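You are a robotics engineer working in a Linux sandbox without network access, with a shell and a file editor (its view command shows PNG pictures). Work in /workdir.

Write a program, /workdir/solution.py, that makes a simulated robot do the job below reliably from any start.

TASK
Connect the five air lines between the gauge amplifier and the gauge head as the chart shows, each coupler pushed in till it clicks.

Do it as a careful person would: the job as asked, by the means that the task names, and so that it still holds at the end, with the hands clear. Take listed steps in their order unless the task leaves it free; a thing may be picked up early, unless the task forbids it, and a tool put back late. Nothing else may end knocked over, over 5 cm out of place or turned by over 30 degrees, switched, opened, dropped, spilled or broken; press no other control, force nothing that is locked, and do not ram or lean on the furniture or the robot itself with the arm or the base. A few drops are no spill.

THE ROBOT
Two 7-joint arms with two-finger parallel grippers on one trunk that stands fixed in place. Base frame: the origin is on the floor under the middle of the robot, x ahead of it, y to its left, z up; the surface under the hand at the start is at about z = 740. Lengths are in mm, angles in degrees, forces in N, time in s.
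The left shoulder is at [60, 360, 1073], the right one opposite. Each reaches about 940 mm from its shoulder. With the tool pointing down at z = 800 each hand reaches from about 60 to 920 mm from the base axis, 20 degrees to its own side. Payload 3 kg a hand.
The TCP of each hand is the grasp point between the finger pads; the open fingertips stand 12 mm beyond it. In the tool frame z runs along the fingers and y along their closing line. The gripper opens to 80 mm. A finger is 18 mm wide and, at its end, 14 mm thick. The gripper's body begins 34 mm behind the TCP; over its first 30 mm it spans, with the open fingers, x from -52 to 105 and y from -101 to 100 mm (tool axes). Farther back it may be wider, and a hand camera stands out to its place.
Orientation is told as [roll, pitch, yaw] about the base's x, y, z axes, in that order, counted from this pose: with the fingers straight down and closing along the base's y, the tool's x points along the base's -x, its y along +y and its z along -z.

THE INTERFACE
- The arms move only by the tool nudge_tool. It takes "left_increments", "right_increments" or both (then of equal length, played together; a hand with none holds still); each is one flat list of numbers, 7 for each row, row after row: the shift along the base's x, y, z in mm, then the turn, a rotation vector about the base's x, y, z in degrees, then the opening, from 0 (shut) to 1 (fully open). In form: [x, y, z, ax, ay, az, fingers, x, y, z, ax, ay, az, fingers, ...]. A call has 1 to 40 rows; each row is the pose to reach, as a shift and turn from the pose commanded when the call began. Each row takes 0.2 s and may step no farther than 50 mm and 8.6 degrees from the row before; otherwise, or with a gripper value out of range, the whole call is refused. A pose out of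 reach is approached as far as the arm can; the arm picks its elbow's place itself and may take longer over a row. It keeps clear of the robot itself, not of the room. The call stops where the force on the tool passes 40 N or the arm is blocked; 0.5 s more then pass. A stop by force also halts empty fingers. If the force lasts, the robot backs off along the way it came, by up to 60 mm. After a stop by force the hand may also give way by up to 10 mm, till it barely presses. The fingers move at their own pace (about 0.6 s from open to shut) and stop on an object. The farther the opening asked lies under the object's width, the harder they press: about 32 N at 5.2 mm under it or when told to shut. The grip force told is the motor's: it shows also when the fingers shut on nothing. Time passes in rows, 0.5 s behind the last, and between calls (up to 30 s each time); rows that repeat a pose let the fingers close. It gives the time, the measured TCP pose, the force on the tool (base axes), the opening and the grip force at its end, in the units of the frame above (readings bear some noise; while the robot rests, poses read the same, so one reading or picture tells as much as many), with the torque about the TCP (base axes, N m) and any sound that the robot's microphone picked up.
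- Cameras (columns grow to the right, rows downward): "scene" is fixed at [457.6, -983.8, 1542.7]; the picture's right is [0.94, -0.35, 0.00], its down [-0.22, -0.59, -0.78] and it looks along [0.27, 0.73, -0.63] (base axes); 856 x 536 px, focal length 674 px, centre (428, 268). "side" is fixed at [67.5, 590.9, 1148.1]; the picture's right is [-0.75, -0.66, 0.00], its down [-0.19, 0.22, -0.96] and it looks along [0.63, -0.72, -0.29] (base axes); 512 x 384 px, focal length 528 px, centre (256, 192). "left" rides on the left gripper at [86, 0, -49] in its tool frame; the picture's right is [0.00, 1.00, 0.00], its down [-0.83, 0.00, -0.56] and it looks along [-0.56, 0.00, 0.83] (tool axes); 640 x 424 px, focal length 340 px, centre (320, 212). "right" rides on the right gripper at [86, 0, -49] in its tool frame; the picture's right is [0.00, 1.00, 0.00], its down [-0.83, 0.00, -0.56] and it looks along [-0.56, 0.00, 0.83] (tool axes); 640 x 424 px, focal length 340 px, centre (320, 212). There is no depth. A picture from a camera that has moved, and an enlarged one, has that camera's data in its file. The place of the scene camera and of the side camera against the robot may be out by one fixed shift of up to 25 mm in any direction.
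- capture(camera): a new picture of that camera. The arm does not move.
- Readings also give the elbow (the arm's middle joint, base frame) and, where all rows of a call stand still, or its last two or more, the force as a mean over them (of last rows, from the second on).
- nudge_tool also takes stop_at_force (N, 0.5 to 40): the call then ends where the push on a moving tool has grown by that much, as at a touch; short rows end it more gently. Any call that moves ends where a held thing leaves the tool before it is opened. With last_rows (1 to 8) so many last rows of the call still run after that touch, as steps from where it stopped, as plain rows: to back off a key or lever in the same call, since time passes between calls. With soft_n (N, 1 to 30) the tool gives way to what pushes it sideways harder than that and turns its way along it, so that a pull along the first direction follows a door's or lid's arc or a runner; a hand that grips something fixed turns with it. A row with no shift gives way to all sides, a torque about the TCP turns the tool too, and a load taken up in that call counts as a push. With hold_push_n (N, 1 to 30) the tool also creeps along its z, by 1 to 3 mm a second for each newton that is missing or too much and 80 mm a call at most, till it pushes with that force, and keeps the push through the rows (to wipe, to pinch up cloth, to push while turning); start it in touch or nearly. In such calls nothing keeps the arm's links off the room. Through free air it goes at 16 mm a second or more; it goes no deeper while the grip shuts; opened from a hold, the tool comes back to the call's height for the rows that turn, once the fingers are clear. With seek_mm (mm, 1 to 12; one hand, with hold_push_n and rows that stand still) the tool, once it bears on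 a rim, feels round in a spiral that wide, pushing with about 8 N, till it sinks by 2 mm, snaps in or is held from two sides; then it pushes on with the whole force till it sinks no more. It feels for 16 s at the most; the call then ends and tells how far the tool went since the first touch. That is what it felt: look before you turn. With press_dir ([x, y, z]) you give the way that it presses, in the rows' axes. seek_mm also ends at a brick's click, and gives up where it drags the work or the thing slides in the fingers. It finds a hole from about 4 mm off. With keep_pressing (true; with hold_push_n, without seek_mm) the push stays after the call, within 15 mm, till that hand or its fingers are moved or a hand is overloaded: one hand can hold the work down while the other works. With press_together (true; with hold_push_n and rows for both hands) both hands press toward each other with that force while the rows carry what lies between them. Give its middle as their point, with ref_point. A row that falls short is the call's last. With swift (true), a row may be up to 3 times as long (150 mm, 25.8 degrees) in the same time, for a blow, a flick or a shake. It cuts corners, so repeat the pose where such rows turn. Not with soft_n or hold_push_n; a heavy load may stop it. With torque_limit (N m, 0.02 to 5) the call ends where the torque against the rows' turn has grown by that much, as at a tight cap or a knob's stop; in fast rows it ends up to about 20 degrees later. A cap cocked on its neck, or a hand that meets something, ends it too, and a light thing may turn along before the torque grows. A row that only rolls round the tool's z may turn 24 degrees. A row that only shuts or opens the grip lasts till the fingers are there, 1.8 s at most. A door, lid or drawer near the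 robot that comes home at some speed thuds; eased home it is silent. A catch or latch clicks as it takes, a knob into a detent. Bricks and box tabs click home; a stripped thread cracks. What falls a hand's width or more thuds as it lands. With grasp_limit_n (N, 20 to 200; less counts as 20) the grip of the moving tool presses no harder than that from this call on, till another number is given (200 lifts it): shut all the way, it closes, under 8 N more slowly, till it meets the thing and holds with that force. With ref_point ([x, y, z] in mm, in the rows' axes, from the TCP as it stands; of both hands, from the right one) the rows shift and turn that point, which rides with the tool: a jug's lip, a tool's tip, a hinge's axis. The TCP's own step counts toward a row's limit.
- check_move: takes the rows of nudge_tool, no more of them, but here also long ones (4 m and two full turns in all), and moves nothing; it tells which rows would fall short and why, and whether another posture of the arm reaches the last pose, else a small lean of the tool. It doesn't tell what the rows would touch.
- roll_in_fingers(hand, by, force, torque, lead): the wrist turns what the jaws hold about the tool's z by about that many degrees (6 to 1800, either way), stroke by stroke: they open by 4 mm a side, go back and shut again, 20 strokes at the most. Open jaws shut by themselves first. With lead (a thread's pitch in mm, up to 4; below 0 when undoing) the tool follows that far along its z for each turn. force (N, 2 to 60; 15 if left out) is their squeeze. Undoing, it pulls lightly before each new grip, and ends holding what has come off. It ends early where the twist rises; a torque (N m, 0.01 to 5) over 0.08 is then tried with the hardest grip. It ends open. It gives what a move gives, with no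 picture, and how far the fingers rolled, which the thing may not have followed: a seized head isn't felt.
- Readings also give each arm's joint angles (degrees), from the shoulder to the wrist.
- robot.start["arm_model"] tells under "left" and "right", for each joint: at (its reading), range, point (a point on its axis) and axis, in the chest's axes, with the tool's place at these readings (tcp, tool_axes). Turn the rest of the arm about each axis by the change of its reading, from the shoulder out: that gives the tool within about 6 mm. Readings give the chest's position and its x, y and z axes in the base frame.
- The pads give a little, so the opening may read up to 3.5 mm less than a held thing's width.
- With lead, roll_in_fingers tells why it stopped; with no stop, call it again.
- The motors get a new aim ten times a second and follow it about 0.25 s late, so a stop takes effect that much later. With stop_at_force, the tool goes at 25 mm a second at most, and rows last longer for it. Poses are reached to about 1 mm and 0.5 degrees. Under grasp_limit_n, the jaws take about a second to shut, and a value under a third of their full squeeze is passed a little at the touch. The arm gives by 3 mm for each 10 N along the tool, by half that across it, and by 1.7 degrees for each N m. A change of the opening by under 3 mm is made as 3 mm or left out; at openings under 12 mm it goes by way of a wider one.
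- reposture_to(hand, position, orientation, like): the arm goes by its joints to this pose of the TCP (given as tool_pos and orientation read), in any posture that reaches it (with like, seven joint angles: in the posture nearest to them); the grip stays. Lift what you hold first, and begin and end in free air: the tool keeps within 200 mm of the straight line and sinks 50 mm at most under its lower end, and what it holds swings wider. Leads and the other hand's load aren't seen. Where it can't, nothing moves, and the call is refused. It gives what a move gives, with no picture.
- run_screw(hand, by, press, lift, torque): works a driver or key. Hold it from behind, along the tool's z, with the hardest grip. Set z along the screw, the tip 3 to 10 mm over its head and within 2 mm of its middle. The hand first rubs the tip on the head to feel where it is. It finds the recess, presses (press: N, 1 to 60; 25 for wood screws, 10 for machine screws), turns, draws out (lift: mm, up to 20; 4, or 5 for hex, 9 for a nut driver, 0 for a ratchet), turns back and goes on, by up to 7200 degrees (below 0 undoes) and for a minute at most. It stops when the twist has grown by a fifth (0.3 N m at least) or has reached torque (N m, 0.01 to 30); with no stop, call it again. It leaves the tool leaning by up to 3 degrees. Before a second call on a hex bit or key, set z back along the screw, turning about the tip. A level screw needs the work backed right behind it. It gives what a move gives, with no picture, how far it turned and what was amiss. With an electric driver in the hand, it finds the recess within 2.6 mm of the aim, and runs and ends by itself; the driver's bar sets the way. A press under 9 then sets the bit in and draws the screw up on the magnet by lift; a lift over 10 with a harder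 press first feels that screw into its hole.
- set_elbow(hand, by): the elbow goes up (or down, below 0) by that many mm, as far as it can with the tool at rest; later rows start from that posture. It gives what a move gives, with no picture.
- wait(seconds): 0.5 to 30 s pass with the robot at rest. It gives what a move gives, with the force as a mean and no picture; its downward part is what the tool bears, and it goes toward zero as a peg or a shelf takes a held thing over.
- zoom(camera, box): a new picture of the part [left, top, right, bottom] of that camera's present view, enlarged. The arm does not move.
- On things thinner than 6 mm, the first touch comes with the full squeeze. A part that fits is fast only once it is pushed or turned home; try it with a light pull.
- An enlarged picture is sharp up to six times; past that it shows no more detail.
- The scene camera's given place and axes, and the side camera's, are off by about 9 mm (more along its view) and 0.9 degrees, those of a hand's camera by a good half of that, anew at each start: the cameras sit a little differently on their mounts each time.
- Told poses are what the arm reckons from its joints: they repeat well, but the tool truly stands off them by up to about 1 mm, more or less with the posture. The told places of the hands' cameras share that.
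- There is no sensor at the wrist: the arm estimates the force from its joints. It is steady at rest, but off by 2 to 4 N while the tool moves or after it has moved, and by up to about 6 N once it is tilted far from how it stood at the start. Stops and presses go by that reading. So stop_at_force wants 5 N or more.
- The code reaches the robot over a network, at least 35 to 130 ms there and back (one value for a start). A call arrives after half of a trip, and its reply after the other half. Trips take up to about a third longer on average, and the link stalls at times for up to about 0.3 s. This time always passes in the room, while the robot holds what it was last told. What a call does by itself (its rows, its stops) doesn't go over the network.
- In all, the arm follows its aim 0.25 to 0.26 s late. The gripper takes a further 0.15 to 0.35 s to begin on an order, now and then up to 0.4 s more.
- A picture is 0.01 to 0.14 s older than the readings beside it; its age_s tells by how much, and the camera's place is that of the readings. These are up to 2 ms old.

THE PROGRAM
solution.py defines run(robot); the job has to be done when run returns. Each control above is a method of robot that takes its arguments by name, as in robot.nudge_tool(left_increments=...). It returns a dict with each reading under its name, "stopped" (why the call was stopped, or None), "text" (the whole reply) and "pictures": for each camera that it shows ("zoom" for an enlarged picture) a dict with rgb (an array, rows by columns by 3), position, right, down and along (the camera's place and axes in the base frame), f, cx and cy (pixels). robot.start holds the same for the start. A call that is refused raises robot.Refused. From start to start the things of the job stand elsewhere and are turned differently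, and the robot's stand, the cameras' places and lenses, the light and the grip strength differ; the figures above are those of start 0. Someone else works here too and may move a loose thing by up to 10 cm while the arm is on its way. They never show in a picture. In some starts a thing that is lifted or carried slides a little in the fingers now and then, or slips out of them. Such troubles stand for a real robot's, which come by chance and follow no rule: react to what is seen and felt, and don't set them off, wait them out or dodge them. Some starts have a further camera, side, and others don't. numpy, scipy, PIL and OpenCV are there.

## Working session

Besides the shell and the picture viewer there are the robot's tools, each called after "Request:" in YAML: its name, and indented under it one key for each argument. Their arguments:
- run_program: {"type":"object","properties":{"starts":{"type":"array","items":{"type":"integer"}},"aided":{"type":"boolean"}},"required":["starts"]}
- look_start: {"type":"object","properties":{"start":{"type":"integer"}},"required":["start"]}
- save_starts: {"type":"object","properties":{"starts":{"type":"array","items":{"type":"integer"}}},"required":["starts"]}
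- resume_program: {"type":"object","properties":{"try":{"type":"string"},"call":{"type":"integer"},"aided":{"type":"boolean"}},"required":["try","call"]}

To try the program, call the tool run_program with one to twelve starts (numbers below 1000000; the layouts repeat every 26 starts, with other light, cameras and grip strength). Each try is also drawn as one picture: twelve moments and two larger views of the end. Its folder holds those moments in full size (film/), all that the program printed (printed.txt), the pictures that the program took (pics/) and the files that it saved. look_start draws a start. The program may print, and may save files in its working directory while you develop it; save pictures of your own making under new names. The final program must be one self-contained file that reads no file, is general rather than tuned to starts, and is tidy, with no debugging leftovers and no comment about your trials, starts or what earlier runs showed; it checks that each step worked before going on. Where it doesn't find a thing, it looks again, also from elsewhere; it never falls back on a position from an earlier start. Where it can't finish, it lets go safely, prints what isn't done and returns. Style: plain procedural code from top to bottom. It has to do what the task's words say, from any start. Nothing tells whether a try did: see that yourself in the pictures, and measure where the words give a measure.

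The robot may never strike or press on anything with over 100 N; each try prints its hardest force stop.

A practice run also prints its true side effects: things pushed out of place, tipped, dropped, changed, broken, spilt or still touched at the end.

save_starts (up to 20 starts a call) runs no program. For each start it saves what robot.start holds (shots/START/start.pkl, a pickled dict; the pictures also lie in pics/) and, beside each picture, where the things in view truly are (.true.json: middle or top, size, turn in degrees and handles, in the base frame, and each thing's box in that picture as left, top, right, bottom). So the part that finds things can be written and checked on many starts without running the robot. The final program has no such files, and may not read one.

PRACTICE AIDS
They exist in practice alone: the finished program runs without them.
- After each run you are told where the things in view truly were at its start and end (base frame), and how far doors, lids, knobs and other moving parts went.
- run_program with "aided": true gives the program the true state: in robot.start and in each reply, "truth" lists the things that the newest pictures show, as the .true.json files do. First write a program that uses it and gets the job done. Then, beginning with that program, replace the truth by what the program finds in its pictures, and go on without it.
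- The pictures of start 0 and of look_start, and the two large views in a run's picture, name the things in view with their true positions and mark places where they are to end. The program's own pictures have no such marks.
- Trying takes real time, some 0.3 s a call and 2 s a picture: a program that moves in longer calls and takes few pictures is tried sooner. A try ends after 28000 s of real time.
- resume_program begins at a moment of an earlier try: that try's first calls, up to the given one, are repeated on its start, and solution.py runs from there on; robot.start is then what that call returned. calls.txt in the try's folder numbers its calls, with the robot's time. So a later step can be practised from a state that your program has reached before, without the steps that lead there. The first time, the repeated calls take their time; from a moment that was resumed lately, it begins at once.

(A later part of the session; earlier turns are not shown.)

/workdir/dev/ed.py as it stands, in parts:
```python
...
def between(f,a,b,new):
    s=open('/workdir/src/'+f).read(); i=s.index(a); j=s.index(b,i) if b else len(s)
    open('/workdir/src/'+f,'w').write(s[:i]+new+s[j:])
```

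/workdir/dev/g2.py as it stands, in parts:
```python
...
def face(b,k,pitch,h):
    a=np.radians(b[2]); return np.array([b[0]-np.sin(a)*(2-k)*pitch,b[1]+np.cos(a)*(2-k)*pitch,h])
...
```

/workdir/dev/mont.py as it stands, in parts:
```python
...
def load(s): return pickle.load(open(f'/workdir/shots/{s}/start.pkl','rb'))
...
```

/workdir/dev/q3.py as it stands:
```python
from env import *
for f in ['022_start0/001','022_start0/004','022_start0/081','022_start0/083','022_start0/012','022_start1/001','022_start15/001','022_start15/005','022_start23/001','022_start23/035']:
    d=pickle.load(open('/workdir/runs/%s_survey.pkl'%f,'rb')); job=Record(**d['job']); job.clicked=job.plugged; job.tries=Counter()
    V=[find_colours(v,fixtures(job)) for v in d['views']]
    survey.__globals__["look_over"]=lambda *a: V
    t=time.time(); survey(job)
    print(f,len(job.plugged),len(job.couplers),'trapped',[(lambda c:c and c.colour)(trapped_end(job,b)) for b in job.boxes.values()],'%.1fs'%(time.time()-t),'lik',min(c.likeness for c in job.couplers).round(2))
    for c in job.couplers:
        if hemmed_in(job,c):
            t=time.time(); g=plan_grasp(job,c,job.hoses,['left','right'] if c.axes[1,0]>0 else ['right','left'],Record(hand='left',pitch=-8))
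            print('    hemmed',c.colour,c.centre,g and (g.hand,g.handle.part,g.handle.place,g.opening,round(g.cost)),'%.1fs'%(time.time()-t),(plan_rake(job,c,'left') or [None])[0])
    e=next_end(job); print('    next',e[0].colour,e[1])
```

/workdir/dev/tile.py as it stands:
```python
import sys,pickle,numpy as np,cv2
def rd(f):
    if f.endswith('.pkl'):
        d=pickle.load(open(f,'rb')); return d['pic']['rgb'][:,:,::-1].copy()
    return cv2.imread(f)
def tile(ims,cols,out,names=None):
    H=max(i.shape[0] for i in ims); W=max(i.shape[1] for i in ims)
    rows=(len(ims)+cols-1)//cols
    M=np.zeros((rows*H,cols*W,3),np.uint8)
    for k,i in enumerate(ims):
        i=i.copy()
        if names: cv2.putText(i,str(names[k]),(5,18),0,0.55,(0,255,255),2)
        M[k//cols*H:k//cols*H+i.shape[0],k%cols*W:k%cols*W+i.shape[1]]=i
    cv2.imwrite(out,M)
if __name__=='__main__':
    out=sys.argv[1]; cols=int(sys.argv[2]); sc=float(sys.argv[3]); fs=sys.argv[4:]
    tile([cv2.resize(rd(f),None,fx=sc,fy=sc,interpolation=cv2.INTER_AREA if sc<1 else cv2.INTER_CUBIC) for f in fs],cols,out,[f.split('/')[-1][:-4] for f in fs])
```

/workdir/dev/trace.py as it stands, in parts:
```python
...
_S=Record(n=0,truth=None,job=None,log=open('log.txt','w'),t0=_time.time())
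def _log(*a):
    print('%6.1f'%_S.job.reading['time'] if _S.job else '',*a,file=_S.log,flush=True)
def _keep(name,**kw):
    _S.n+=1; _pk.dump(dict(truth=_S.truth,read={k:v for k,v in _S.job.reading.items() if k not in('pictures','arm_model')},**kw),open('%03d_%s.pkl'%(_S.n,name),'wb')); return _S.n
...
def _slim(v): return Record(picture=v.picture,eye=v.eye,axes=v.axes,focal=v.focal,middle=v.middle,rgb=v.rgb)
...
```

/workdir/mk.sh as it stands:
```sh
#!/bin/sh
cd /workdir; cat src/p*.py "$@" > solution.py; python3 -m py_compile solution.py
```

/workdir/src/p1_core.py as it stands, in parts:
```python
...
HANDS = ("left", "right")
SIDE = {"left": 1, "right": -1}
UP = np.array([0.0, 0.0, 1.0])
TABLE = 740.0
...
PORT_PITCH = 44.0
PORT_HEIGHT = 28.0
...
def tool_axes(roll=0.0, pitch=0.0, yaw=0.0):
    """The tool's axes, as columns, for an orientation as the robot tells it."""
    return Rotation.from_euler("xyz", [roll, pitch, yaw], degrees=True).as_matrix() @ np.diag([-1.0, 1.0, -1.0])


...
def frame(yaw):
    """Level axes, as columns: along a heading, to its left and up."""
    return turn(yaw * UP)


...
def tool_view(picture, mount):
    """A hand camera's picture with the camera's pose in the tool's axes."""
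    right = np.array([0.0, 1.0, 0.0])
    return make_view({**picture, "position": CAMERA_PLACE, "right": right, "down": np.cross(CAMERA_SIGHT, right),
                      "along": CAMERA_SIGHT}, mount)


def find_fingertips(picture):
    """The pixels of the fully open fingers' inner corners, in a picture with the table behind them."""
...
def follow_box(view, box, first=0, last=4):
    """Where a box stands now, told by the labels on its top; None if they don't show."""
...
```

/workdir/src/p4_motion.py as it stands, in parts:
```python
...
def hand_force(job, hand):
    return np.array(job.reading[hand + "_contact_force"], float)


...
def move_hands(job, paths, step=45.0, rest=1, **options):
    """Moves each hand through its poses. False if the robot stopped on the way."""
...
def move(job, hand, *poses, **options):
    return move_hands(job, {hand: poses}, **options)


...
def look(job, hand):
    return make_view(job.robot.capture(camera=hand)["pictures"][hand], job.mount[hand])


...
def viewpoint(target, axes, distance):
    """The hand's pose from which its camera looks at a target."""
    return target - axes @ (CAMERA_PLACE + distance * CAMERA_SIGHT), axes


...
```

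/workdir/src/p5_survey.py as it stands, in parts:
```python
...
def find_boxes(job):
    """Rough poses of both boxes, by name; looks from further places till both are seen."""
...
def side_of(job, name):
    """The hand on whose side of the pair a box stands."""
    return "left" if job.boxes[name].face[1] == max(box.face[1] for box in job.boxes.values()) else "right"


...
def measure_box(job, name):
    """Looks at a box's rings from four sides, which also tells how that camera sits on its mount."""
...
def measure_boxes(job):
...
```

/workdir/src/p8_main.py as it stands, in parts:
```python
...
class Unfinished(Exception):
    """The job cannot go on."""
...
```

```bash
cd /workdir && cat src/p5* src/p6*
```

```text
# ---------------------------------------------------------------- getting to know the bench

def find_boxes(job):
    """Rough poses of both boxes, by name; looks from further places till both are seen."""
    found = {}
    for ahead, aside, height in ((570, 185, 1010), (570, 330, 1030), (480, 185, 1060), (640, 200, 1040)):
        move_hands(job, {hand: [(np.array([ahead, aside * SIDE[hand], height]), tool_axes(pitch=-12))]
                         for hand in HANDS})
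        rows = [box for hand in HANDS for box in find_port_rows(look(job, hand))]
        found.update({box.name: box for box in sorted(rows, key=lambda box: box.score)})
        if len(found) == 2:
            return found
    raise Unfinished("the amplifier and the gauge head were not both found")


def side_of(job, name):
    """The hand on whose side of the pair a box stands."""
    return "left" if job.boxes[name].face[1] == max(box.face[1] for box in job.boxes.values()) else "right"


def other_hand(hand):
    return HANDS[hand == "left"]


def measure_box(job, name):
    """Looks at a box's rings from four sides, which also tells how that camera sits on its mount."""
    hand, box, mount = side_of(job, name), job.boxes[name], job.mount[side_of(job, name)]
    sightings, miss = [], np.inf
    for pitch, yaw in ((-22, 0), (-12, 32), (-12, -32), (0, 0)):
        move_hands(job, {hand: [viewpoint(box.face, tool_axes(0, pitch, box.yaw + yaw), 210)],
                         other_hand(hand): [parking(other_hand(hand))]}, rest=2)
        view = look(job, hand)
        if not sightings:
            box = next((row for row in find_port_rows(view) if row.name == name), box)
        sightings += measure_rings(view, box, 10)
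        if sightings:
            box, mount, miss = fit_box(box, sightings, mount, job.fingertips[hand])
    move(job, hand, lookout(hand))
    if len(sightings) < 10 or miss > 0.5:
        return False
    portrait = changed(make_view(view.picture, mount), box=box)
    job.boxes[name], job.mount[hand] = changed(box, portrait=portrait), mount
    return True


def measure_boxes(job):
    move_hands(job, {hand: [(np.array([560, 300 * SIDE[hand], 1020]), tool_axes(pitch=32))] for hand in HANDS})
    job.fingertips = {hand: find_fingertips(look(job, hand).picture) for hand in HANDS}
    for _ in range(3):
        job.boxes = find_boxes(job)
        if all(measure_box(job, name) for name in job.boxes):
            return
    raise Unfinished("the ports could not be measured")


def find_chart(job):
    for hand, ahead, aside, height, pitch, yaw in (
            ("right", 640, 400, 1080, -27, 15), ("right", 680, 520, 1080, -30, -5), ("right", 600, 300, 1120, -32, 10),
            ("left", 640, 400, 1080, -27, 15), ("left", 620, 150, 1120, -32, -10), ("right", 620, 150, 1120, -32, -10)):
        move(job, hand, (np.array([ahead, aside * SIDE[hand], height]), tool_axes(0, pitch, yaw * SIDE[hand])))
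        chart = read_chart(look(job, hand), job.boxes)
        move(job, hand, lookout(hand))
        if chart:
            return chart
    raise Unfinished("the chart could not be read")


def seated_coupler(job, colour, name, depth=SEATED):
    """A coupler as it sits in its port, with its middle that far before the box's face."""
    box = job.boxes[name]
    port = port_place(box, job.chart.ports[colour][name])
    return Record(colour=colour, centre=port - depth * heading(box.yaw), axes=frame(box.yaw))


def fixtures(job):
    """Blocks for what hides the table: the boxes and the couplers that are plugged in."""
    seats = [seated_coupler(job, *end) for end in job.plugged]
    return ([block for box in job.boxes.values() for block in blocks_of(box)]
            + [(seat.centre, seat.axes, [-26, -9, -6], [12, 9, 6]) for seat in seats])


def shows_in_port(job, views, colour, name):
    """Whether a sleeve of the colour shows before its port."""
    seat = seated_coupler(job, colour, name)
    sleeves = np.array([[(along, aside + shift, 5) for along in (-14, -10, -6, -2) for aside in (-3, 0, 3)]
                        for shift in range(-8, 9, 2)])
    return any(sample(view, view.shares[colour], seat.centre + sleeves @ seat.axes.T).mean(1).max() > 0.35
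               for view in views)


def look_over(job, ahead, outward):
    """Pictures of the bench from both hands; brings the boxes' poses up to date."""
    job.opening = {hand: 20 for hand in HANDS}
    move_hands(job, {hand: [rise(job, hand, 920), lookout(hand, ahead, outward)] for hand in HANDS}, rest=2)
    for hand in HANDS:
        unwind(job, hand)
    views = {hand: look(job, hand) for hand in HANDS}
    for name, box in job.boxes.items():
        now = follow_box(views[side_of(job, name)], box)
        if now and (np.linalg.norm(now.face - box.face) > 6 or abs(now.yaw - box.yaw) > 2.5):
            job.boxes[name] = now
    return [find_colours(view, fixtures(job)) for view in views.values()]


def survey(job):
    """Finds the plugged couplers, the loose ones and the hoses; looks from further places till all ten are seen."""
    views, found = [], []
    for ahead, outward in ((0, 0), (-70, -110), (70, 120), (110, -120)):
        views += look_over(job, ahead, outward)
        job.plugged = [end for end in job.clicked if shows_in_port(job, views, *end)]
        counts = Counter(2 * list(COLOURS)) - Counter(colour for colour, _ in job.plugged)
        found += [one for view in views[-2:] for colour in counts for one in find_couplers(view, colour)]
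        job.couplers = distinct(found, counts)
        if len(job.plugged) + len(job.couplers) == 10:
            break
    job.clicked = list(job.plugged)
    hoses = [find_hoses(view) for view in views[:2]]
    job.hoses = {colour: np.concatenate([own[colour][own[colour][:, 1] * SIDE[hand] > -20]
                                         for hand, own in zip(HANDS, hoses)]) for colour in COLOURS}
    return views


# ---------------------------------------------------------------- taking hold

@lru_cache
def hand_points(opening):
    """Points on the fingers, the gripper's body and its camera, in the tool's axes."""
    def lattice(xs, ys, zs):
        return [(x, sign * y, z) for x, y, z, sign in product(xs, ys, zs, (-1, 1))]

    pad = opening / 2
    return np.array(lattice((-9, 0, 9), (pad, pad + 7, pad + 14), (12,)) + lattice((-10, 10), (pad + 17,), (0,))
                    + lattice((-11, 11), (pad + 23,), (-20,)) + lattice((-20, 20), np.arange(10, 101, 10), (-34,))
                    + lattice((-32, 32), (30, 65, 100), (-50, -100)) + lattice((-52,), (20,), (-55,))
                    + lattice((70, 88, 105), (6, 18), (-36,)), float)


def solid_blocks(job):
    return [block for box in job.boxes.values() for block in blocks_of(box)] + [job.chart.block]


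def coupler_blocks(job, taken):
    """Blocks for all couplers but the one that is being taken."""
    couplers = job.couplers + [seated_coupler(job, *end) for end in job.plugged]
    return [(one.centre, one.axes, [-24, -6, -8], [23, 6, 5]) for one in couplers
            if one.colour != taken.colour or np.linalg.norm(one.centre - taken.centre) > 25]


def handles_of(coupler, hose):
    """Where a line's end can be gripped, with the openings that suit each place and its drawback."""
    handles = [Record(part=part, place=coupler.centre + along * coupler.axes[:, 0], axes=coupler.axes @ frame(skew),
                      openings=openings, drawback=drawback)
               for part, along, skew, openings, drawback in COUPLER_HANDLES]
    distances = np.linalg.norm(hose - coupler.centre, axis=1)
    last = coupler.centre - 20 * coupler.axes[:, 0]
    for distance in range(42, 260, 14):
        ring = hose[(abs(distances - distance) < 1.5) & ((hose - coupler.centre) @ coupler.axes[:, 0] < 0)]
        if len(ring):
            nearest = ring[np.argmin(np.linalg.norm(ring - last, axis=1))]
            near = hose[np.linalg.norm(hose - nearest, axis=1) < 12]
            if len(near) > 10 and np.linalg.norm(nearest - last) < 60:
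                way = np.linalg.eigh(np.cov(near.T))[1][:, -1]
                yaw, last = bearing(way * (way @ (last - nearest))), near.mean(0)
                handles += [Record(part="hose", place=last - UP, axes=frame(yaw + skew), openings=(16 + abs(skew) // 4,),
                                   drawback=50 + distance / 4 + abs(skew) / 3) for skew in (0, 35, -35)]
    return sorted(handles, key=lambda handle: handle.drawback)


def plan_grasp(job, coupler, hoses, hands, posture=None, flips=(0, 1)):
    """The best grip on a line's end that keeps the hand off everything else, or None.

    A grip is proper if the coupler can be plugged in with it, in the posture given.
    """
    solids, others = solid_blocks(job), coupler_blocks(job, coupler)
    foreign = np.concatenate([points for colour, points in hoses.items() if colour != coupler.colour])
    pitches = (0, -8, 12, 20) + ((posture.pitch,) if posture else ())
    best = None
    for handle in handles_of(coupler, hoses[coupler.colour]):
        if best and best.cost <= handle.drawback:
            break
        along, aside, _ = abs((foreign - handle.place) @ handle.axes).T
        across = np.sum((along < 12) & (aside < 6)) > 3 and handle.place[2] < LYING_HEIGHT + 2
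        for opening, roll, pitch, flip, hand in product(handle.openings, (0, 6, -6, 11, -11, 16, -16, 21, -21),
                                                        pitches, flips, hands):
            beside = np.sum((along < 12) & (aside < opening / 2 + 16)) > 3
            rolled = handle.axes @ turn([roll, 0, 0])
            tool = rolled @ tool_axes(0, pitch, 180 * flip)
            points = hand_points(opening) @ tool.T
            lowest = TABLE + (4.6 if beside else 0.8)
            height = max(6.5, (lowest - handle.place[2] - points[:, 2].min()) / rolled[2, 2])
            proper = bool(posture) and height < 9 and (handle.part, hand, roll, pitch, flip) == (
                "sleeve", posture.hand, 0, posture.pitch, 0)
            cost = (handle.drawback + 50 * across + 12 * (not proper) + abs(roll) + abs(pitch) / 8 + 8 * flip
                    + 3 * (opening != handle.openings[0]) + 2 * (height - 6.5) + 5 * (hand != hands[0]))
            if height > (11.4 if handle.part == "hose" else 13.5) or (best and best.cost <= cost):
                continue
            tcp = handle.place + height * rolled[:, 2]
            if in_reach(hand, tcp, tool) and clearance(tcp + points, solids) > 4 and clearance(tcp + points, others) > 3:
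                best = Record(hand=hand, pose=(tcp, tool), opening=opening, handle=handle, proper=proper, cost=cost)
    return best


def look_down(job, hand, coupler, grasp):
    """A picture from straight above the place that the hand is to grip."""
    axes = tool_axes(0, 22, bearing(grasp.pose[1][:, 1]) - 90)
    above = (grasp.handle.place + coupler.centre) / 2 * [1, 1, 0] + (TABLE + 250) * UP - axes @ CAMERA_PLACE
    while not in_reach(hand, above, axes) and np.linalg.norm(above - lookout(hand)[0]) > 30:
        above = above + 20 * unit(lookout(hand)[0] - above)
    job.opening[hand] = grasp.opening
    move_hands(job, {hand: [rise(job, hand, 900), (above, axes)], other_hand(hand): [parking(other_hand(hand))]}, rest=2)
    return find_colours(look(job, hand), fixtures(job))


def pick_up(job, coupler, grasp, **choices):
    """Grips a line's end. Returns the grasp, with the coupler as it was seen last, or None."""
    hand = grasp.hand
    views = [look_down(job, hand, coupler, grasp)]
    near = [one for one in find_couplers(views[0], coupler.colour) if np.linalg.norm(one.centre - coupler.centre) < 25]
    if near:
        coupler = fit_coupler(max(near, key=lambda one: one.likeness), views, [2, 2, 0.5, 1, 6])
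    elif grasp.handle.part != "hose":
        return None
    hoses = find_hoses(views[0])
    grasp = plan_grasp(job, coupler, hoses, [hand], **choices)
    if not grasp:
        return None
    job.opening[hand] = grasp.opening
    tcp, tool = grasp.pose
    if not move(job, hand, (tcp + 110 * UP, tool), (tcp + 35 * UP, tool), rest=2):
        return None
    if grasp.handle.part != "hose":
        views.append(find_colours(look(job, hand), fixtures(job)))
        coupler = fit_coupler(coupler, views, [1.5, 1.5, 3, 4, 3])
        if coupler_likeness(views[1], coupler.colour, coupler.centre[None], coupler.axes[None])[0] < 0.1:
            return None
        grasp = plan_grasp(job, coupler, hoses, [hand], **choices)
        if not grasp:
            return None
        job.opening[hand] = grasp.opening
        tcp, tool = grasp.pose
    move(job, hand, (tcp + 22 * UP, tool))
    move(job, hand, (tcp, tool), step=4, stop_at_force=10)
    width = set_opening(job, hand, 0) if hand_pose(job, hand)[0][2] < tcp[2] + 4 else 0
    if not (1.2 < width < 6 if grasp.handle.part == "hose" else 5 < width < 22):
        let_go(job, hand, grasp.opening)
        return None
    return changed(grasp, coupler=changed(coupler, axes=grasp.handle.axes), pose=hand_pose(job, hand), width=width)


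def holding(job, grasp):
    return job.reading[grasp.hand + "_width"] > 0.45 * grasp.width


def carried(grasp, thing, centre, axes):
    """The hand's pose that brings a thing, as it lay when the hand stood at the grasp's pose, to a new pose."""
    swing = axes @ thing.axes.T
    return centre + swing @ (grasp.pose[0] - thing.centre), swing @ grasp.pose[1]


def held_coupler(job, grasp):
    """The coupler where it is now if it has not slid in the fingers."""
    place, axes = hand_pose(job, grasp.hand)
    swing = axes @ grasp.pose[1].T
    return changed(grasp.coupler, centre=place + swing @ (grasp.coupler.centre - grasp.pose[0]),
                   axes=swing @ grasp.coupler.axes)


def let_go(job, hand, opening):
    set_opening(job, hand, opening)
    place, axes = hand_pose(job, hand)
    move(job, hand, (place + 30 * UP, axes), step=15, rest=0)


def anchor_of(job, coupler):
    """Where the other end of a coupler's line is, and whether it is plugged in."""
    for colour, name in job.plugged:
        if colour == coupler.colour:
            return seated_coupler(job, colour, name, 90).centre, True
    others = [one.centre for one in job.couplers if one.colour == coupler.colour]
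    other = max(others, key=lambda centre: np.linalg.norm(centre - coupler.centre), default=coupler.centre)
    if np.linalg.norm(other - coupler.centre) < 30:
        other = coupler.centre - LINE_SPAN * coupler.axes[:, 0]
    return other, False


def free_spot(job, grasp, posture):
    """An open place on the table to which the held end can be brought, to be taken anew in a posture."""
    coupler, here = grasp.coupler, held_coupler(job, grasp).centre
    anchor, fast = anchor_of(job, coupler)
    clutter = [points for colour, points in job.hoses.items() if colour != coupler.colour]
    clutter = cKDTree(np.concatenate(clutter + [[block[0] + along * block[1][:, 0] for along in (-20, 0, 25)]
                                                for block in coupler_blocks(job, coupler)] + [[np.zeros(3)]]))
    solids, spots = solid_blocks(job), []
    for x, y in product(np.arange(475, 720, 12), np.arange(-540, 541, 15)):
        centre = np.array([x, y, LYING_HEIGHT])
        span = np.linalg.norm(centre - anchor)
        yaw = np.clip(abs(bearing(centre - anchor)), 70, 100) * np.sign(y - anchor[1])
        if span > (460 if fast else LINE_SPAN + 150) or abs(wrap(yaw - bearing(coupler.axes[:, 0]))) > 150:
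            continue
        room = clutter.query(centre + np.outer((-20, -10, 10), heading(yaw)))[0].min()
        cost = (np.linalg.norm(centre - here) / 4 + 5 * max(48 - room, 0) + 3 * max(500 - x, 0) / 4
                + abs(span - (435 if fast else LINE_SPAN - 10)) / 3)
        spots.append((cost, Record(centre=centre, axes=frame(yaw))))
    for _, spot in sorted(spots, key=lambda entry: entry[0]):
        tcp, tool = spot.centre + spot.axes @ [SLEEVE_GRIP, 0, 6.5], spot.axes @ tool_axes(pitch=posture.pitch)
        now = carried(grasp, changed(coupler, axes=frame(bearing(coupler.axes[:, 0]))), spot.centre, spot.axes)
        if (clearance(tcp + hand_points(26) @ tool.T, solids) > 25 and in_reach(posture.hand, tcp, tool)
                and in_reach(grasp.hand, *now) and clearance(now[0] + hand_points(26) @ now[1].T, solids) > 10):
            return now
    return None


def trailing_spot(grasp):
    """The hand's pose that pulls a hose away from the boxes, with its coupler trailing behind."""
    tcp, tool = grasp.pose
    tcp = tcp - 40 * grasp.handle.axes[:, 0]
    return tcp - np.clip(tcp[0] - 470, 0, 90) * heading(0), tool


def lay_down(job, grasp, posture):
    """Puts the held end down in the open or, if its hose is caught, back where it was, and lets go of it."""
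    hand = grasp.hand
    spot = trailing_spot(grasp) if grasp.handle.part == "hose" else free_spot(job, grasp, posture)
    height = 15 if grasp.handle.part == "hose" else 30
    for tcp, tool in (spot or grasp.pose, grasp.pose):
        place, axes = hand_pose(job, hand)
        lifted = place + max(tcp[2] + height - place[2], 0) * UP + 10 * unit((tcp - place) * [1, 1, 0] + 0.01)
        if move(job, hand, (lifted, axes), (tcp + height * UP, tool), step=20, stop_at_force=GENTLE):
            break
        if not holding(job, grasp):
            break
    place, axes = hand_pose(job, hand)
    if holding(job, grasp):
        move(job, hand, (place + (tcp[2] + 1 - place[2]) * UP, axes), step=5, stop_at_force=10)
    let_go(job, hand, grasp.opening)
```

```bash
cd /workdir && cat src/p7* src/p8*; cat dev/trace.py; cat dev/env.py dev/lg.sh dev/ed.py
```

```text
# ---------------------------------------------------------------- plugging in

def plugging_posture(job, coupler, name):
    """The hand for a port, its pitch, its roll about the port's axis and how far it can twist from there."""
    seat, own = seated_coupler(job, coupler.colour, name), side_of(job, name)
    solids, others = solid_blocks(job), coupler_blocks(job, coupler)

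    def fits(posture):
        for roll in posture.roll + posture.twist * np.array([-1, 0, 1]):
            rolled = seat.axes @ turn([roll, 0, 0])
            tcp, tool = seat.centre + rolled @ [SLEEVE_GRIP + 2, 0, 6.5], rolled @ tool_axes(pitch=posture.pitch)
            points = tcp + hand_points(16) @ tool.T
            if not (in_reach(posture.hand, tcp, tool) and points[:, 2].min() > TABLE + 12
                    and clearance(points, solids) > 2.5 and clearance(points, others) > 5):
                return False
        return True

    postures = [Record(hand=hand, pitch=pitch, roll=roll, twist=twist) for hand, pitch, roll, twist
                in product(HANDS, (-8, -15, -21), range(-21, 22, 3), (12, 9, 6, 3))]
    postures.sort(key=lambda one: 20 * (one.hand != own) + (one.pitch + 8) ** 2 / 16 + abs(one.roll) - 4 * one.twist)
    return next(filter(fits, postures), None)


def check_grip(job, grasp, view):
    """The grasp as an enlarged picture shows it now; None if the coupler sits badly in the fingers."""
    if not 12.3 < job.reading[grasp.hand + "_width"] < 14.8:
        return None
    place, axes = hand_pose(job, grasp.hand)
    guess = held_coupler(job, grasp)
    ahead = unit(guess.axes[:, 0] - (guess.axes[:, 0] @ axes[:, 1]) * axes[:, 1])
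    guess = changed(guess, centre=guess.centre - ((guess.centre - place) @ axes[:, 1]) * axes[:, 1],
                    axes=np.stack([ahead, axes[:, 1], np.cross(ahead, axes[:, 1])], 1))
    closer = look_closer(job, grasp.hand, view, guess.centre - 8 * ahead, 16)
    coupler = fit_coupler(guess, [closer], [1.5, 0.7, 2.5, 5, 0.5], in_hand=True)
    along, _, below = (place - coupler.centre) @ coupler.axes
    pitch = np.degrees(np.arcsin(coupler.axes[:, 0] @ axes[:, 2]))
    if not (-16.5 < along < -8 and 0 < below < 10.5 and 0 < pitch < 28):
        return None
    return changed(grasp, coupler=coupler, pose=(place, axes))


def sight_port(job, view, colour, name):
    """Brings the box's pose up to date from a picture taken over the port. False if it doesn't show."""
    box, index = job.boxes[name], job.chart.ports[colour][name]
    now = follow_box(view, box, max(index - 1, 0), min(index + 1, 4))
    if not now:
        return False
    if np.linalg.norm(port_place(now, index) - port_place(box, index)) > 3 or abs(now.yaw - box.yaw) > 1.4:
        box = job.boxes[name] = now
    for _, _, pixel in measure_rings(view, box, 8, [index]):
        ray = np.append(pixel - view.middle, view.focal) @ view.axes
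        port = port_place(box, index)
        job.boxes[name] = changed(box, face=box.face + view.eye + ray * (port[2] - view.eye[2]) / ray[2] - port)
        return True
    return False


def depth_of(job, grasp, name):
    """How far the held coupler's middle is from being seated."""
    seat = seated_coupler(job, grasp.coupler.colour, name)
    return (seat.centre - held_coupler(job, grasp).centre) @ seat.axes[:, 0]


def enter_port(job, grasp, name, posture):
    """Feeds the nipple into the port, trying around the aim where it meets the rim."""
    hand, seat = grasp.hand, seated_coupler(job, grasp.coupler.colour, name)

    def pose(*offset):
        return carried(grasp, grasp.coupler, seat.centre + seat.axes @ offset, seat.axes @ turn([posture.roll, 0, 0]))

    path = [pose(-26, 0, 30), pose(-20, 0, 0)]
    for aside, up in ((0, 0), (0, 3), (0, -3), (3.5, 0), (-3.5, 0)):
        move(job, hand, *path, pose(-18, aside, up), step=20, rest=2)
        if not holding(job, grasp):
            return False
        free = hand_force(job, hand)
        for short in (10.5, 7.5, 4.5):
            move(job, hand, pose(-short, aside, up), step=3)
            if (free - hand_force(job, hand)) @ seat.axes[:, 0] > 9:
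                break
        if depth_of(job, grasp, name) < 10.5:
            return True
        path = [pose(-18, aside, up)]
    return False


def push_home(job, grasp, name, posture, snaps):
    """Presses the coupler in, turning it a little to and fro, till it clicks."""
    hand, ahead = grasp.hand, heading(job.boxes[name].yaw)
    angles = posture.twist * np.array([0.5, 1, 0.5, 0, -0.5, -1, -0.5, 0, 0])
    for push in (12, 12, 12, 12, 13, 14, 14, 15, 16, 16, 17, 17):
        clicked = job.snaps > snaps
        offset = held_coupler(job, grasp).centre - hand_pose(job, hand)[0]
        done = play(job, {hand: [np.r_[0, 0, 0, angle * ahead] for angle in angles]}, hold_push_n=push,
                    press_dir=ahead.tolist(), ref_point=(offset - (offset @ ahead) * ahead).tolist())
        if depth_of(job, grasp, name) < -8 or clicked or not done or not holding(job, grasp):
            break
    return job.snaps > snaps


def plug_in(job, grasp, name, posture):
    """Carries the held coupler to its port and pushes it home. True once it has clicked."""
    hand, colour = grasp.hand, grasp.coupler.colour
    place, axes = hand_pose(job, hand)
    path = [(place + 20 * UP - 5 * grasp.coupler.axes[:, 0], axes)]
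    for aside in np.array([-24, 24, -42]) * SIDE[side_of(job, name)]:
        seat = seated_coupler(job, colour, name)
        over = carried(grasp, grasp.coupler, seat.centre + seat.axes @ [-26, aside, 105], seat.axes)
        if not move(job, hand, *path, over, step=20, rest=2, stop_at_force=GENTLE) or not holding(job, grasp):
            return False
        path = []
        view = look(job, hand)
        if sight_port(job, view, colour, name):
            break
    else:
        return False
    grasp = check_grip(job, grasp, view)
    if not grasp:
        return False
    snaps = job.snaps
    if enter_port(job, grasp, name, posture) and push_home(job, grasp, name, posture, snaps):
        return True
    place, axes = hand_pose(job, hand)
    move(job, hand, (place - 25 * seat.axes[:, 0], axes), (place + seat.axes @ [-35, 0, 40], axes), step=6)
    return False


# ---------------------------------------------------------------- the job

class Unfinished(Exception):
    """The job cannot go on."""


def trapped_end(job, box):
    """The coupler beside a box that stands on its hose, or None."""
    if box.face[2] + abs(box.slope) * 2 * PORT_PITCH < TABLE + PORT_HEIGHT + 2.3:
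        return None
    outward = SIDE[side_of(job, box.name)] * heading(box.yaw + 90)
    beside = [one for one in job.couplers if (one.centre - box.face) @ outward > BOX_WIDTH / 2
              and clearance(one.centre - np.outer(np.arange(25, 260, 10), one.axes[:, 0]), blocks_of(box)) < 3]
    return max(beside, key=lambda one: one.centre[0], default=None)


def haul_out(job, coupler, box):
    """Draws a line out from under a box by pulling its end toward the robot."""
    hand = side_of(job, box.name)
    grasp = plan_grasp(job, coupler, job.hoses, [hand], flips=(1,))
    grasp = grasp and pick_up(job, coupler, grasp, flips=(1,))
    if not grasp:
        return
    coupler = grasp.coupler
    level = changed(coupler, axes=frame(bearing(coupler.axes[:, 0])))
    corner = box.face + SIDE[hand] * BOX_WIDTH / 2 * heading(box.yaw + 90)
    span = np.linalg.norm((coupler.centre - corner)[:2])
    start = bearing(coupler.centre - corner)
    end = box.yaw + SIDE[hand] * 165

    def pose(distance, yaw):
        return carried(grasp, level, corner + distance * heading(yaw) + 8 * UP, frame(yaw))

    move(job, hand, (grasp.pose[0] + 25 * UP - 8 * level.axes[:, 0], grasp.pose[1]), step=10)
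    move(job, hand, *[pose(span - 10, yaw) for yaw in np.linspace(start, end, 6)[1:]], step=15)
    for distance in np.arange(span + 10, corner[0] - 440, 15):
        move(job, hand, pose(distance, end), step=5, rest=2)
        if not holding(job, grasp):
            break
    lay_down(job, grasp, Record(hand=hand, pitch=-8))


def free_lines(job):
    """Hauls out the lines on which a box stands."""
    for name in list(job.boxes) * 3:
        coupler = trapped_end(job, job.boxes[name])
        if coupler:
            haul_out(job, coupler, job.boxes[name])
            look_over(job, 0, 0)
            measure_box(job, name)
            survey(job)


def hemmed_in(job, coupler):
    """Whether a coupler lies so near to a box that the hand can't take it squarely."""
    points = [SLEEVE_GRIP, 0, 6.5] + hand_points(26) @ tool_axes(pitch=-8).T
    return clearance(coupler.centre + points @ coupler.axes.T, solid_blocks(job)) < 8


def plan_rake(job, coupler, hand):
    """The pose in which the shut fingers stand between a box and the hose that leads to a coupler, or None."""
    solids, others = solid_blocks(job), coupler_blocks(job, coupler)
    box = min(job.boxes.values(), key=lambda box: clearance(coupler.centre[None], blocks_of(box)))
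    tool = tool_axes(0, -15, box.yaw)
    for handle in handles_of(coupler, job.hoses[coupler.colour]):
        tcp = handle.place * [1, 1, 0] + 13 * heading(box.yaw) + (TABLE + 14.8) * UP
        points = tcp + hand_points(0) @ tool.T
        if (handle.part == "hose" and np.linalg.norm(tcp - coupler.centre) < 130 and in_reach(hand, tcp, tool)
                and abs(handle.axes[:, 0] @ heading(box.yaw)) < 0.5
                and clearance(points, solids) > 3 and clearance(points, others) > 3):
            return tcp, tool
    return None


def rake_out(job, hand, tcp, tool):
    """Sweeps a hose that lies too near to a box to be gripped toward the robot."""
    job.opening[hand] = 0
    swept = tcp + 85 * unit(tool[:, 0] * [1, 1, 0])
    move_hands(job, {hand: [(tcp + 150 * UP, tool)], other_hand(hand): [parking(other_hand(hand))]})
    if move(job, hand, (tcp + 70 * UP, tool)):
        move(job, hand, (tcp, tool), step=5, stop_at_force=10)
        move(job, hand, (swept, tool), step=5, stop_at_force=GENTLE)
    let_go(job, hand, 4)


def next_end(job):
    """The loose coupler that is best taken next and the box that it is to go to, or None.

    A line that is begun is finished first; then the space before the boxes is cleared, the nearest line first.
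    """
    ends = []
    for colour in COLOURS:
        names = sorted((name for name in job.boxes if (colour, name) not in job.plugged),
                       key=lambda name: job.boxes[name].face[1])
        loose = sorted((one for one in job.couplers if one.colour == colour), key=lambda one: one.centre[1])
        begun = len(names) == 1
        if len(loose) < len(names):
            names = [names[int(one.axes[1, 0] > 0)] for one in loose]
        for coupler, name in zip(loose, names):
            nearness = max(one.centre[0] for one in loose) + 0.1 * coupler.centre[0]
            urgency = 1000 * begun + 500 * hemmed_in(job, coupler) + nearness - 500 * max(job.tries[colour, name] - 2, 0)
            if job.tries[colour, name] < 8:
                ends.append((urgency, coupler, name))
    return max(ends, key=lambda end: end[0])[1:] if ends else None


def work_on(job, coupler, name):
    """Plugs a coupler in, or else moves it to where it can be taken properly."""
    job.tries[coupler.colour, name] += 1
    posture = plugging_posture(job, coupler, name)
    grasp = posture and plan_grasp(job, coupler, job.hoses, [posture.hand, other_hand(posture.hand)], posture)
    if posture and hemmed_in(job, coupler) and not (grasp and grasp.cost < 75):
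        if rake := plan_rake(job, coupler, posture.hand):
            return rake_out(job, posture.hand, *rake)
    grasp = grasp and pick_up(job, coupler, grasp, posture=posture)
    if grasp and grasp.proper and plug_in(job, grasp, name, posture):
        job.clicked.append((coupler.colour, name))
        job.plugged.append((coupler.colour, name))
        let_go(job, grasp.hand, 24)
    elif grasp:
        lay_down(job, grasp, posture)


def clear_hands(job):
    """Sets down whatever a hand still holds and takes both hands up and away."""
    for hand in HANDS:
        if job.opening[hand] == 0:
            place, axes = hand_pose(job, hand)
            move(job, hand, (place + (LYING_HEIGHT + 8 - place[2]) * UP, axes), step=5, stop_at_force=10)
            let_go(job, hand, 26)
    move_hands(job, {hand: [rise(job, hand, 920), lookout(hand)] for hand in HANDS})


def run(robot):
    job = Record(robot=robot, reading=robot.start, opening={hand: 80 for hand in HANDS}, snaps=0,
                 mount={hand: np.zeros(6) for hand in HANDS}, clicked=[], plugged=[], tries=Counter())
    try:
        measure_boxes(job)
        job.chart = find_chart(job)
        survey(job)
        free_lines(job)
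        while end := next_end(job):
            work_on(job, *end)
            survey(job)
    except (Unfinished, robot.Refused) as trouble:
        print("Stopped early:", trouble)
    clear_hands(job)
    for colour, name in product(COLOURS, BOX_BLOCKS):
        if (colour, name) not in job.plugged:
            print(f"Not done: the {colour} line is not connected to the {name}.")


# ======== development tracing (not part of the final program)
import sys,pickle as _pk, time as _time
np.set_printoptions(precision=1,suppress=True,linewidth=250)
_S=Record(n=0,truth=None,job=None,log=open('log.txt','w'),t0=_time.time())
def _log(*a):
    print('%6.1f'%_S.job.reading['time'] if _S.job else '',*a,file=_S.log,flush=True)
def _keep(name,**kw):
    _S.n+=1; _pk.dump(dict(truth=_S.truth,read={k:v for k,v in _S.job.reading.items() if k not in('pictures','arm_model')},**kw),open('%03d_%s.pkl'%(_S.n,name),'wb')); return _S.n
class _Robot:
    def __init__(s,r): s.r=r; s.start=r.start; s.Refused=r.Refused; s.calls=0
    def __getattr__(s,k):
        def f(**kw):
            L=getattr(s.r,k)(**kw); s.calls+=1
            if L.get('truth') and k=='capture': _S.truth=L['truth']
            if L.get('stopped'): _log('   STOP call',s.calls,str(L['stopped'])[:100],[(np.array(L[h+'_tool_pos']),np.array(L[h+'_contact_force'])) for h in HANDS if h+'_increments' in kw])
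            for l in L['text'].split('\n'):
                if 'heard' in l or 'short' in l: _log('   TEXT',l[:160])
            return L
        return f
def _err(c):
    T=[t for t in _S.truth or [] if t['name']==c.colour+' coupler']
    if not T: return ''
    t=min(T,key=lambda t:np.linalg.norm(c.centre-t['centre']))
    return 'err %s yaw %.0f tilt %.0f/%.0f'%((c.centre-t['centre'])@c.axes,(bearing(c.axes[:,0])-t['yaw'])%180-90,np.degrees(np.arcsin(c.axes[2,0])),t['tilt']-90)
def _slim(v): return Record(picture=v.picture,eye=v.eye,axes=v.axes,focal=v.focal,middle=v.middle,rgb=v.rgb)
def _wrap(name,after):
    f=globals()[name]
    def g(*a,**k):
        if a and hasattr(a[0],'robot'): _S.job=a[0]
        r=f(*a,**k); after(r,*a,**k); return r
    globals()[name]=g
def _g(g): return g and '%s %s rpy %s z %.1f open %d cost %.0f %s'%(g.hand,g.handle.part,Rotation.from_matrix(g.pose[1]@np.diag([-1,1,-1])).as_euler('xyz',degrees=True).round(),g.pose[0][2],g.opening,g.cost,'proper' if g.proper else '')
def _state(job): return {k:v for k,v in vars(job).items() if k not in('robot','reading')}
_wrap('measure_box',lambda r,job,n:_log('box',n,r,job.boxes[n].face,'%.1f %.1f'%(job.boxes[n].yaw,job.boxes[n].slope*176)))
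_wrap('find_chart',lambda r,job:_log('chart',[(c[0],*p.values()) for c,p in r.ports.items()]))
_wrap('survey',lambda r,job,*a,**k:_log('SURVEY #%d call %d'%(_keep('survey',views=[_slim(v) for v in r],job=_state(job)),job.robot.calls),len(job.plugged),'in;',*['%s(%d,%d,%d|%.1f)'%(c.colour[0],*c.centre[:2],bearing(c.axes[:,0]),c.likeness) for c in sorted(job.couplers,key=lambda c:c.colour)]))
_wrap('fit_coupler',lambda r,c,views,spread,in_hand=False:_log('  fit #%d'%_keep('hand' if in_hand else 'fit%d'%len(views),guess=c,views=[_slim(v) for v in views],result=r),'hand' if in_hand else len(views),r.colour,r.centre,'d',(r.centre-c.centre)@c.axes,'c %.2f'%r.contrast,_err(r)))
_wrap('plan_grasp',lambda r,*a,**k:_log('  plan',_g(r)))
_wrap('pick_up',lambda r,job,c,*a,**k:_log(' pick',c.colour,r and 'width %.1f z %.1f'%(r.width,r.pose[0][2])))
_wrap('sight_port',lambda r,job,v,c,n:_log('  port #%d'%_keep('port',views=[_slim(v)],job=_state(job),end=(c,n)),c,n,r,job.boxes[n].face))
_wrap('check_grip',lambda r,job,g,v:_log('  grip',job.reading[g.hand+'_width'],r and ((r.pose[0]-r.coupler.centre)@r.coupler.axes,round(float(np.degrees(np.arcsin(r.coupler.axes[:,0]@r.pose[1][:,2]))),1))))
_wrap('depth_of',lambda r,job,g,n:_log('   depth %.1f'%r,hand_force(job,g.hand)@frame(job.boxes[n].yaw),job.reading[g.hand+'_width']))
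_wrap('plug_in',lambda r,job,g,n,p:_log(' PLUG',g.coupler.colour,n,r))
_wrap('plugging_posture',lambda r,job,c,n:_log(' posture',c.colour,n,r and list(vars(r).values())))
_wrap('lay_down',lambda r,job,g,h:_log(' LAID',g.coupler.colour,hand_pose(job,g.hand)[0]))
_wrap('rake_out',lambda r,job,h,p,a:_log(' RAKED',h,p))
_wrap('haul_out',lambda r,job,c,b:_log(' HAULED',c.colour))
_wrap('holding',lambda r,job,g:(not r or abs(hand_force(job,g.hand)).max()>8 and sys._getframe(2).f_code.co_name!='push_home') and _log('   hold',r,hand_pose(job,g.hand)[0],hand_force(job,g.hand),job.reading[g.hand+'_width']))
_next=next_end
def next_end(job): return _next(job) if job.reading['time']<1150 else None
_run=run
def run(robot):
    try: _run(_Robot(robot))
    finally:
        j=_S.job; print('plugged',len(j.plugged),'tries',{k[0][0]+k[1][0]:v for k,v in j.tries.items() if v>1},'real %.0f'%(_time.time()-_S.t0))
import sys,pickle,glob,os,time
sys.path.insert(0,'/workdir/dev')
for f in sorted(glob.glob('/workdir/src/p*.py')): exec(compile(open(f).read(),f,'exec'))
from tile import tile
np.set_printoptions(precision=1,suppress=True,linewidth=220)
def ld(f):
    d=pickle.load(open(f,'rb')); h='left' if os.path.basename(f).lstrip('0123456789_')[0]=='l' else 'right'
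    d['view']=make_view(d['pic'],d['mount'][h] if 'mount' in d else np.zeros(6)); return d
S19=[0,2,4,5,7,13,15,18,19,25]
#!/bin/bash
# lg.sh RUN [from] [to]
awk -v a=${2:-0} -v b=${3:-99999} '$1>=a && $1<=b' /workdir/runs/$1/log.txt | grep -v "fit #\|depth\|posture\|TEXT heard: snap" | awk '/ plan /{p=$0;next} / pick /{if(p)print p;p=""} /SURVEY/{if(p)print p;p=""} {print}' | sed 's/array//g; s/(the readings are from.*\[(/ [(/; s/the force on the tool/F/; s/  */ /g; s/|[0-9.]*)/)/g; s/gauge head/head/; s/amplifier/amp/' | cut -c1-${W:-200}

def edit(f,*pairs):
    s=open('/workdir/src/'+f).read()
    for a,b in pairs:
        assert a in s,(f,a)
        s=s.replace(a,b)
    open('/workdir/src/'+f,'w').write(s)
def between(f,a,b,new):
    s=open('/workdir/src/'+f).read(); i=s.index(a); j=s.index(b,i) if b else len(s)
    open('/workdir/src/'+f,'w').write(s[:i]+new+s[j:])
```

```bash
cd /workdir && cat > /tmp/e.py <<'EOF'
exec(open('/workdir/dev/ed.py').read())
between('p1_core.py','def find_fingertips(','    step, spare, pixels','''def find_fingertips(pictures):
    """The pixels of the fully open fingers' inner corners, from pictures with different parts of the table behind."""
    view = tool_view({**pictures[0], "rgb": np.median([picture["rgb"] for picture in pictures], 0)}, np.zeros(6))
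''')
between('p5_survey.py','def measure_boxes(','def find_chart','''def measure_boxes(job):
    for attempt in range(3):
        pictures = []
        for ahead, aside in ((585, 260), (545, 320), (505, 380)):
            move_hands(job, {hand: [(np.array([ahead + 15 * attempt, aside * SIDE[hand], 1020]), tool_axes(pitch=32))]
                             for hand in HANDS})
            pictures.append({hand: look(job, hand).picture for hand in HANDS})
        job.fingertips = {hand: find_fingertips([pair[hand] for pair in pictures]) for hand in HANDS}
        job.boxes = find_boxes(job)
        if all(measure_box(job, name) for name in job.boxes):
            return
    raise Unfinished("the ports could not be measured")


''')
EOF
python3 /tmp/e.py
cat > dev/x_push.py <<'EOF'

def _truthbox(name):
    return [(t['name'],np.round(t.get('centre',t.get('top')),1).tolist(),round(t['yaw'],1)) for t in _S.truth or [] if 'coupler' not in t['name'] and ('amp' in t['name'] or 'head' in t['name'])]
def _run(robot):
    job = Record(robot=robot, reading=robot.start, opening={hand: 80 for hand in HANDS}, snaps=0,
                 mount={hand: np.zeros(6) for hand in HANDS}, clicked=[], plugged=[], tries=Counter())
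    measure_boxes(job)
    for name,box in list(job.boxes.items()):
        if box.face[2] + abs(box.slope) * 2 * PORT_PITCH < TABLE + PORT_HEIGHT + 2.3: continue
        hand=side_of(job,name)
        def pose(back,up=0): return box.face*[1,1,0]+768*UP+frame(box.yaw)@[back-12.6,0,29+up], tool_axes(0,-20,box.yaw)
        move(job,hand,viewpoint(box.face,tool_axes(0,-10,box.yaw),300)); _keep('view',views=[_slim(look(job,hand))],box=box)
        move(job,hand,pose(-25,60),pose(-15),step=25)
        for back in (0,12,24,36,48,60):
            move(job,hand,pose(back),step=3,rest=2)
            F=hand_force(job,hand)@frame(box.yaw)
            move(job,hand,pose(back-10),viewpoint(box.face,tool_axes(0,-10,box.yaw),300),step=25,rest=2)
            v=look(job,hand); _keep('view',views=[_slim(v)],box=box)
            now=follow_box(v,job.boxes[name])
            if now: job.boxes[name]=now
            _log('push',name,back,F,now and (now.face-box.face)@frame(box.yaw),_truthbox(name))
            move(job,hand,pose(back-15,40),pose(back-8),step=25)
        move(job,hand,pose(30,100))
EOF
./mk.sh dev/trace.py dev/x_push.py; grep -n "def test\|truth" dev/q3.py | head; python3 -c "
import json;print([ {k:v for k,v in t.items()} for t in (lambda d:d if isinstance(d,list) else d.get('things',d))(json.load(open('/workdir/shots/7/pics/000_scene.true.json'))) if 'coupler' not in t['name']])"
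```

```text
[{'name': 'blue air line', 'centre': [654.0, 46.0, 744.0], 'corners': [[608.0, -203.0, 747.0], [608.0, -203.0, 747.0], [699.0, 296.0, 747.0], [699.0, 296.0, 747.0]], 'top_z': 747.0, 'box': [282, 189, 417, 347]}, {'name': 'red air line', 'centre': [475.0, -55.0, 743.0], 'corners': [[469.0, 200.0, 747.0], [482.0, -310.0, 747.0], [482.0, -310.0, 747.0], [469.0, 200.0, 747.0]], 'top_z': 747.0, 'box': [203, 263, 402, 437]}, {'name': 'yellow air line', 'centre': [737.0, -88.0, 743.0], 'corners': [[721.0, 166.0, 747.0], [777.0, -339.0, 747.0], [777.0, -339.0, 747.0], [721.0, 166.0, 747.0]], 'top_z': 747.0, 'box': [330, 213, 555, 340]}, {'name': 'green air line', 'centre': [632.0, -98.0, 743.0], 'corners': [[639.0, 155.0, 747.0], [626.0, -351.0, 747.0], [626.0, -351.0, 747.0], [639.0, 155.0, 747.0]], 'top_z': 747.0, 'box': [298, 234, 496, 397]}, {'name': 'white air line', 'centre': [631.0, -109.0, 744.0], 'corners': [[574.0, 139.0, 747.0], [690.0, -357.0, 748.0], [690.0, -357.0, 748.0], [574.0, 139.0, 747.0]], 'top_z': 748.0, 'box': [274, 253, 528, 376]}, {'name': 'gauge amplifier', 'centre': [802.0, 95.0, 820.0], 'size': [235.0, 150.0, 160.0], 'yaw': -93.0, 'tilt': 0, 'foot_top_z': [740.0, 900.0], 'box': [318, 111, 457, 260]}]
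```

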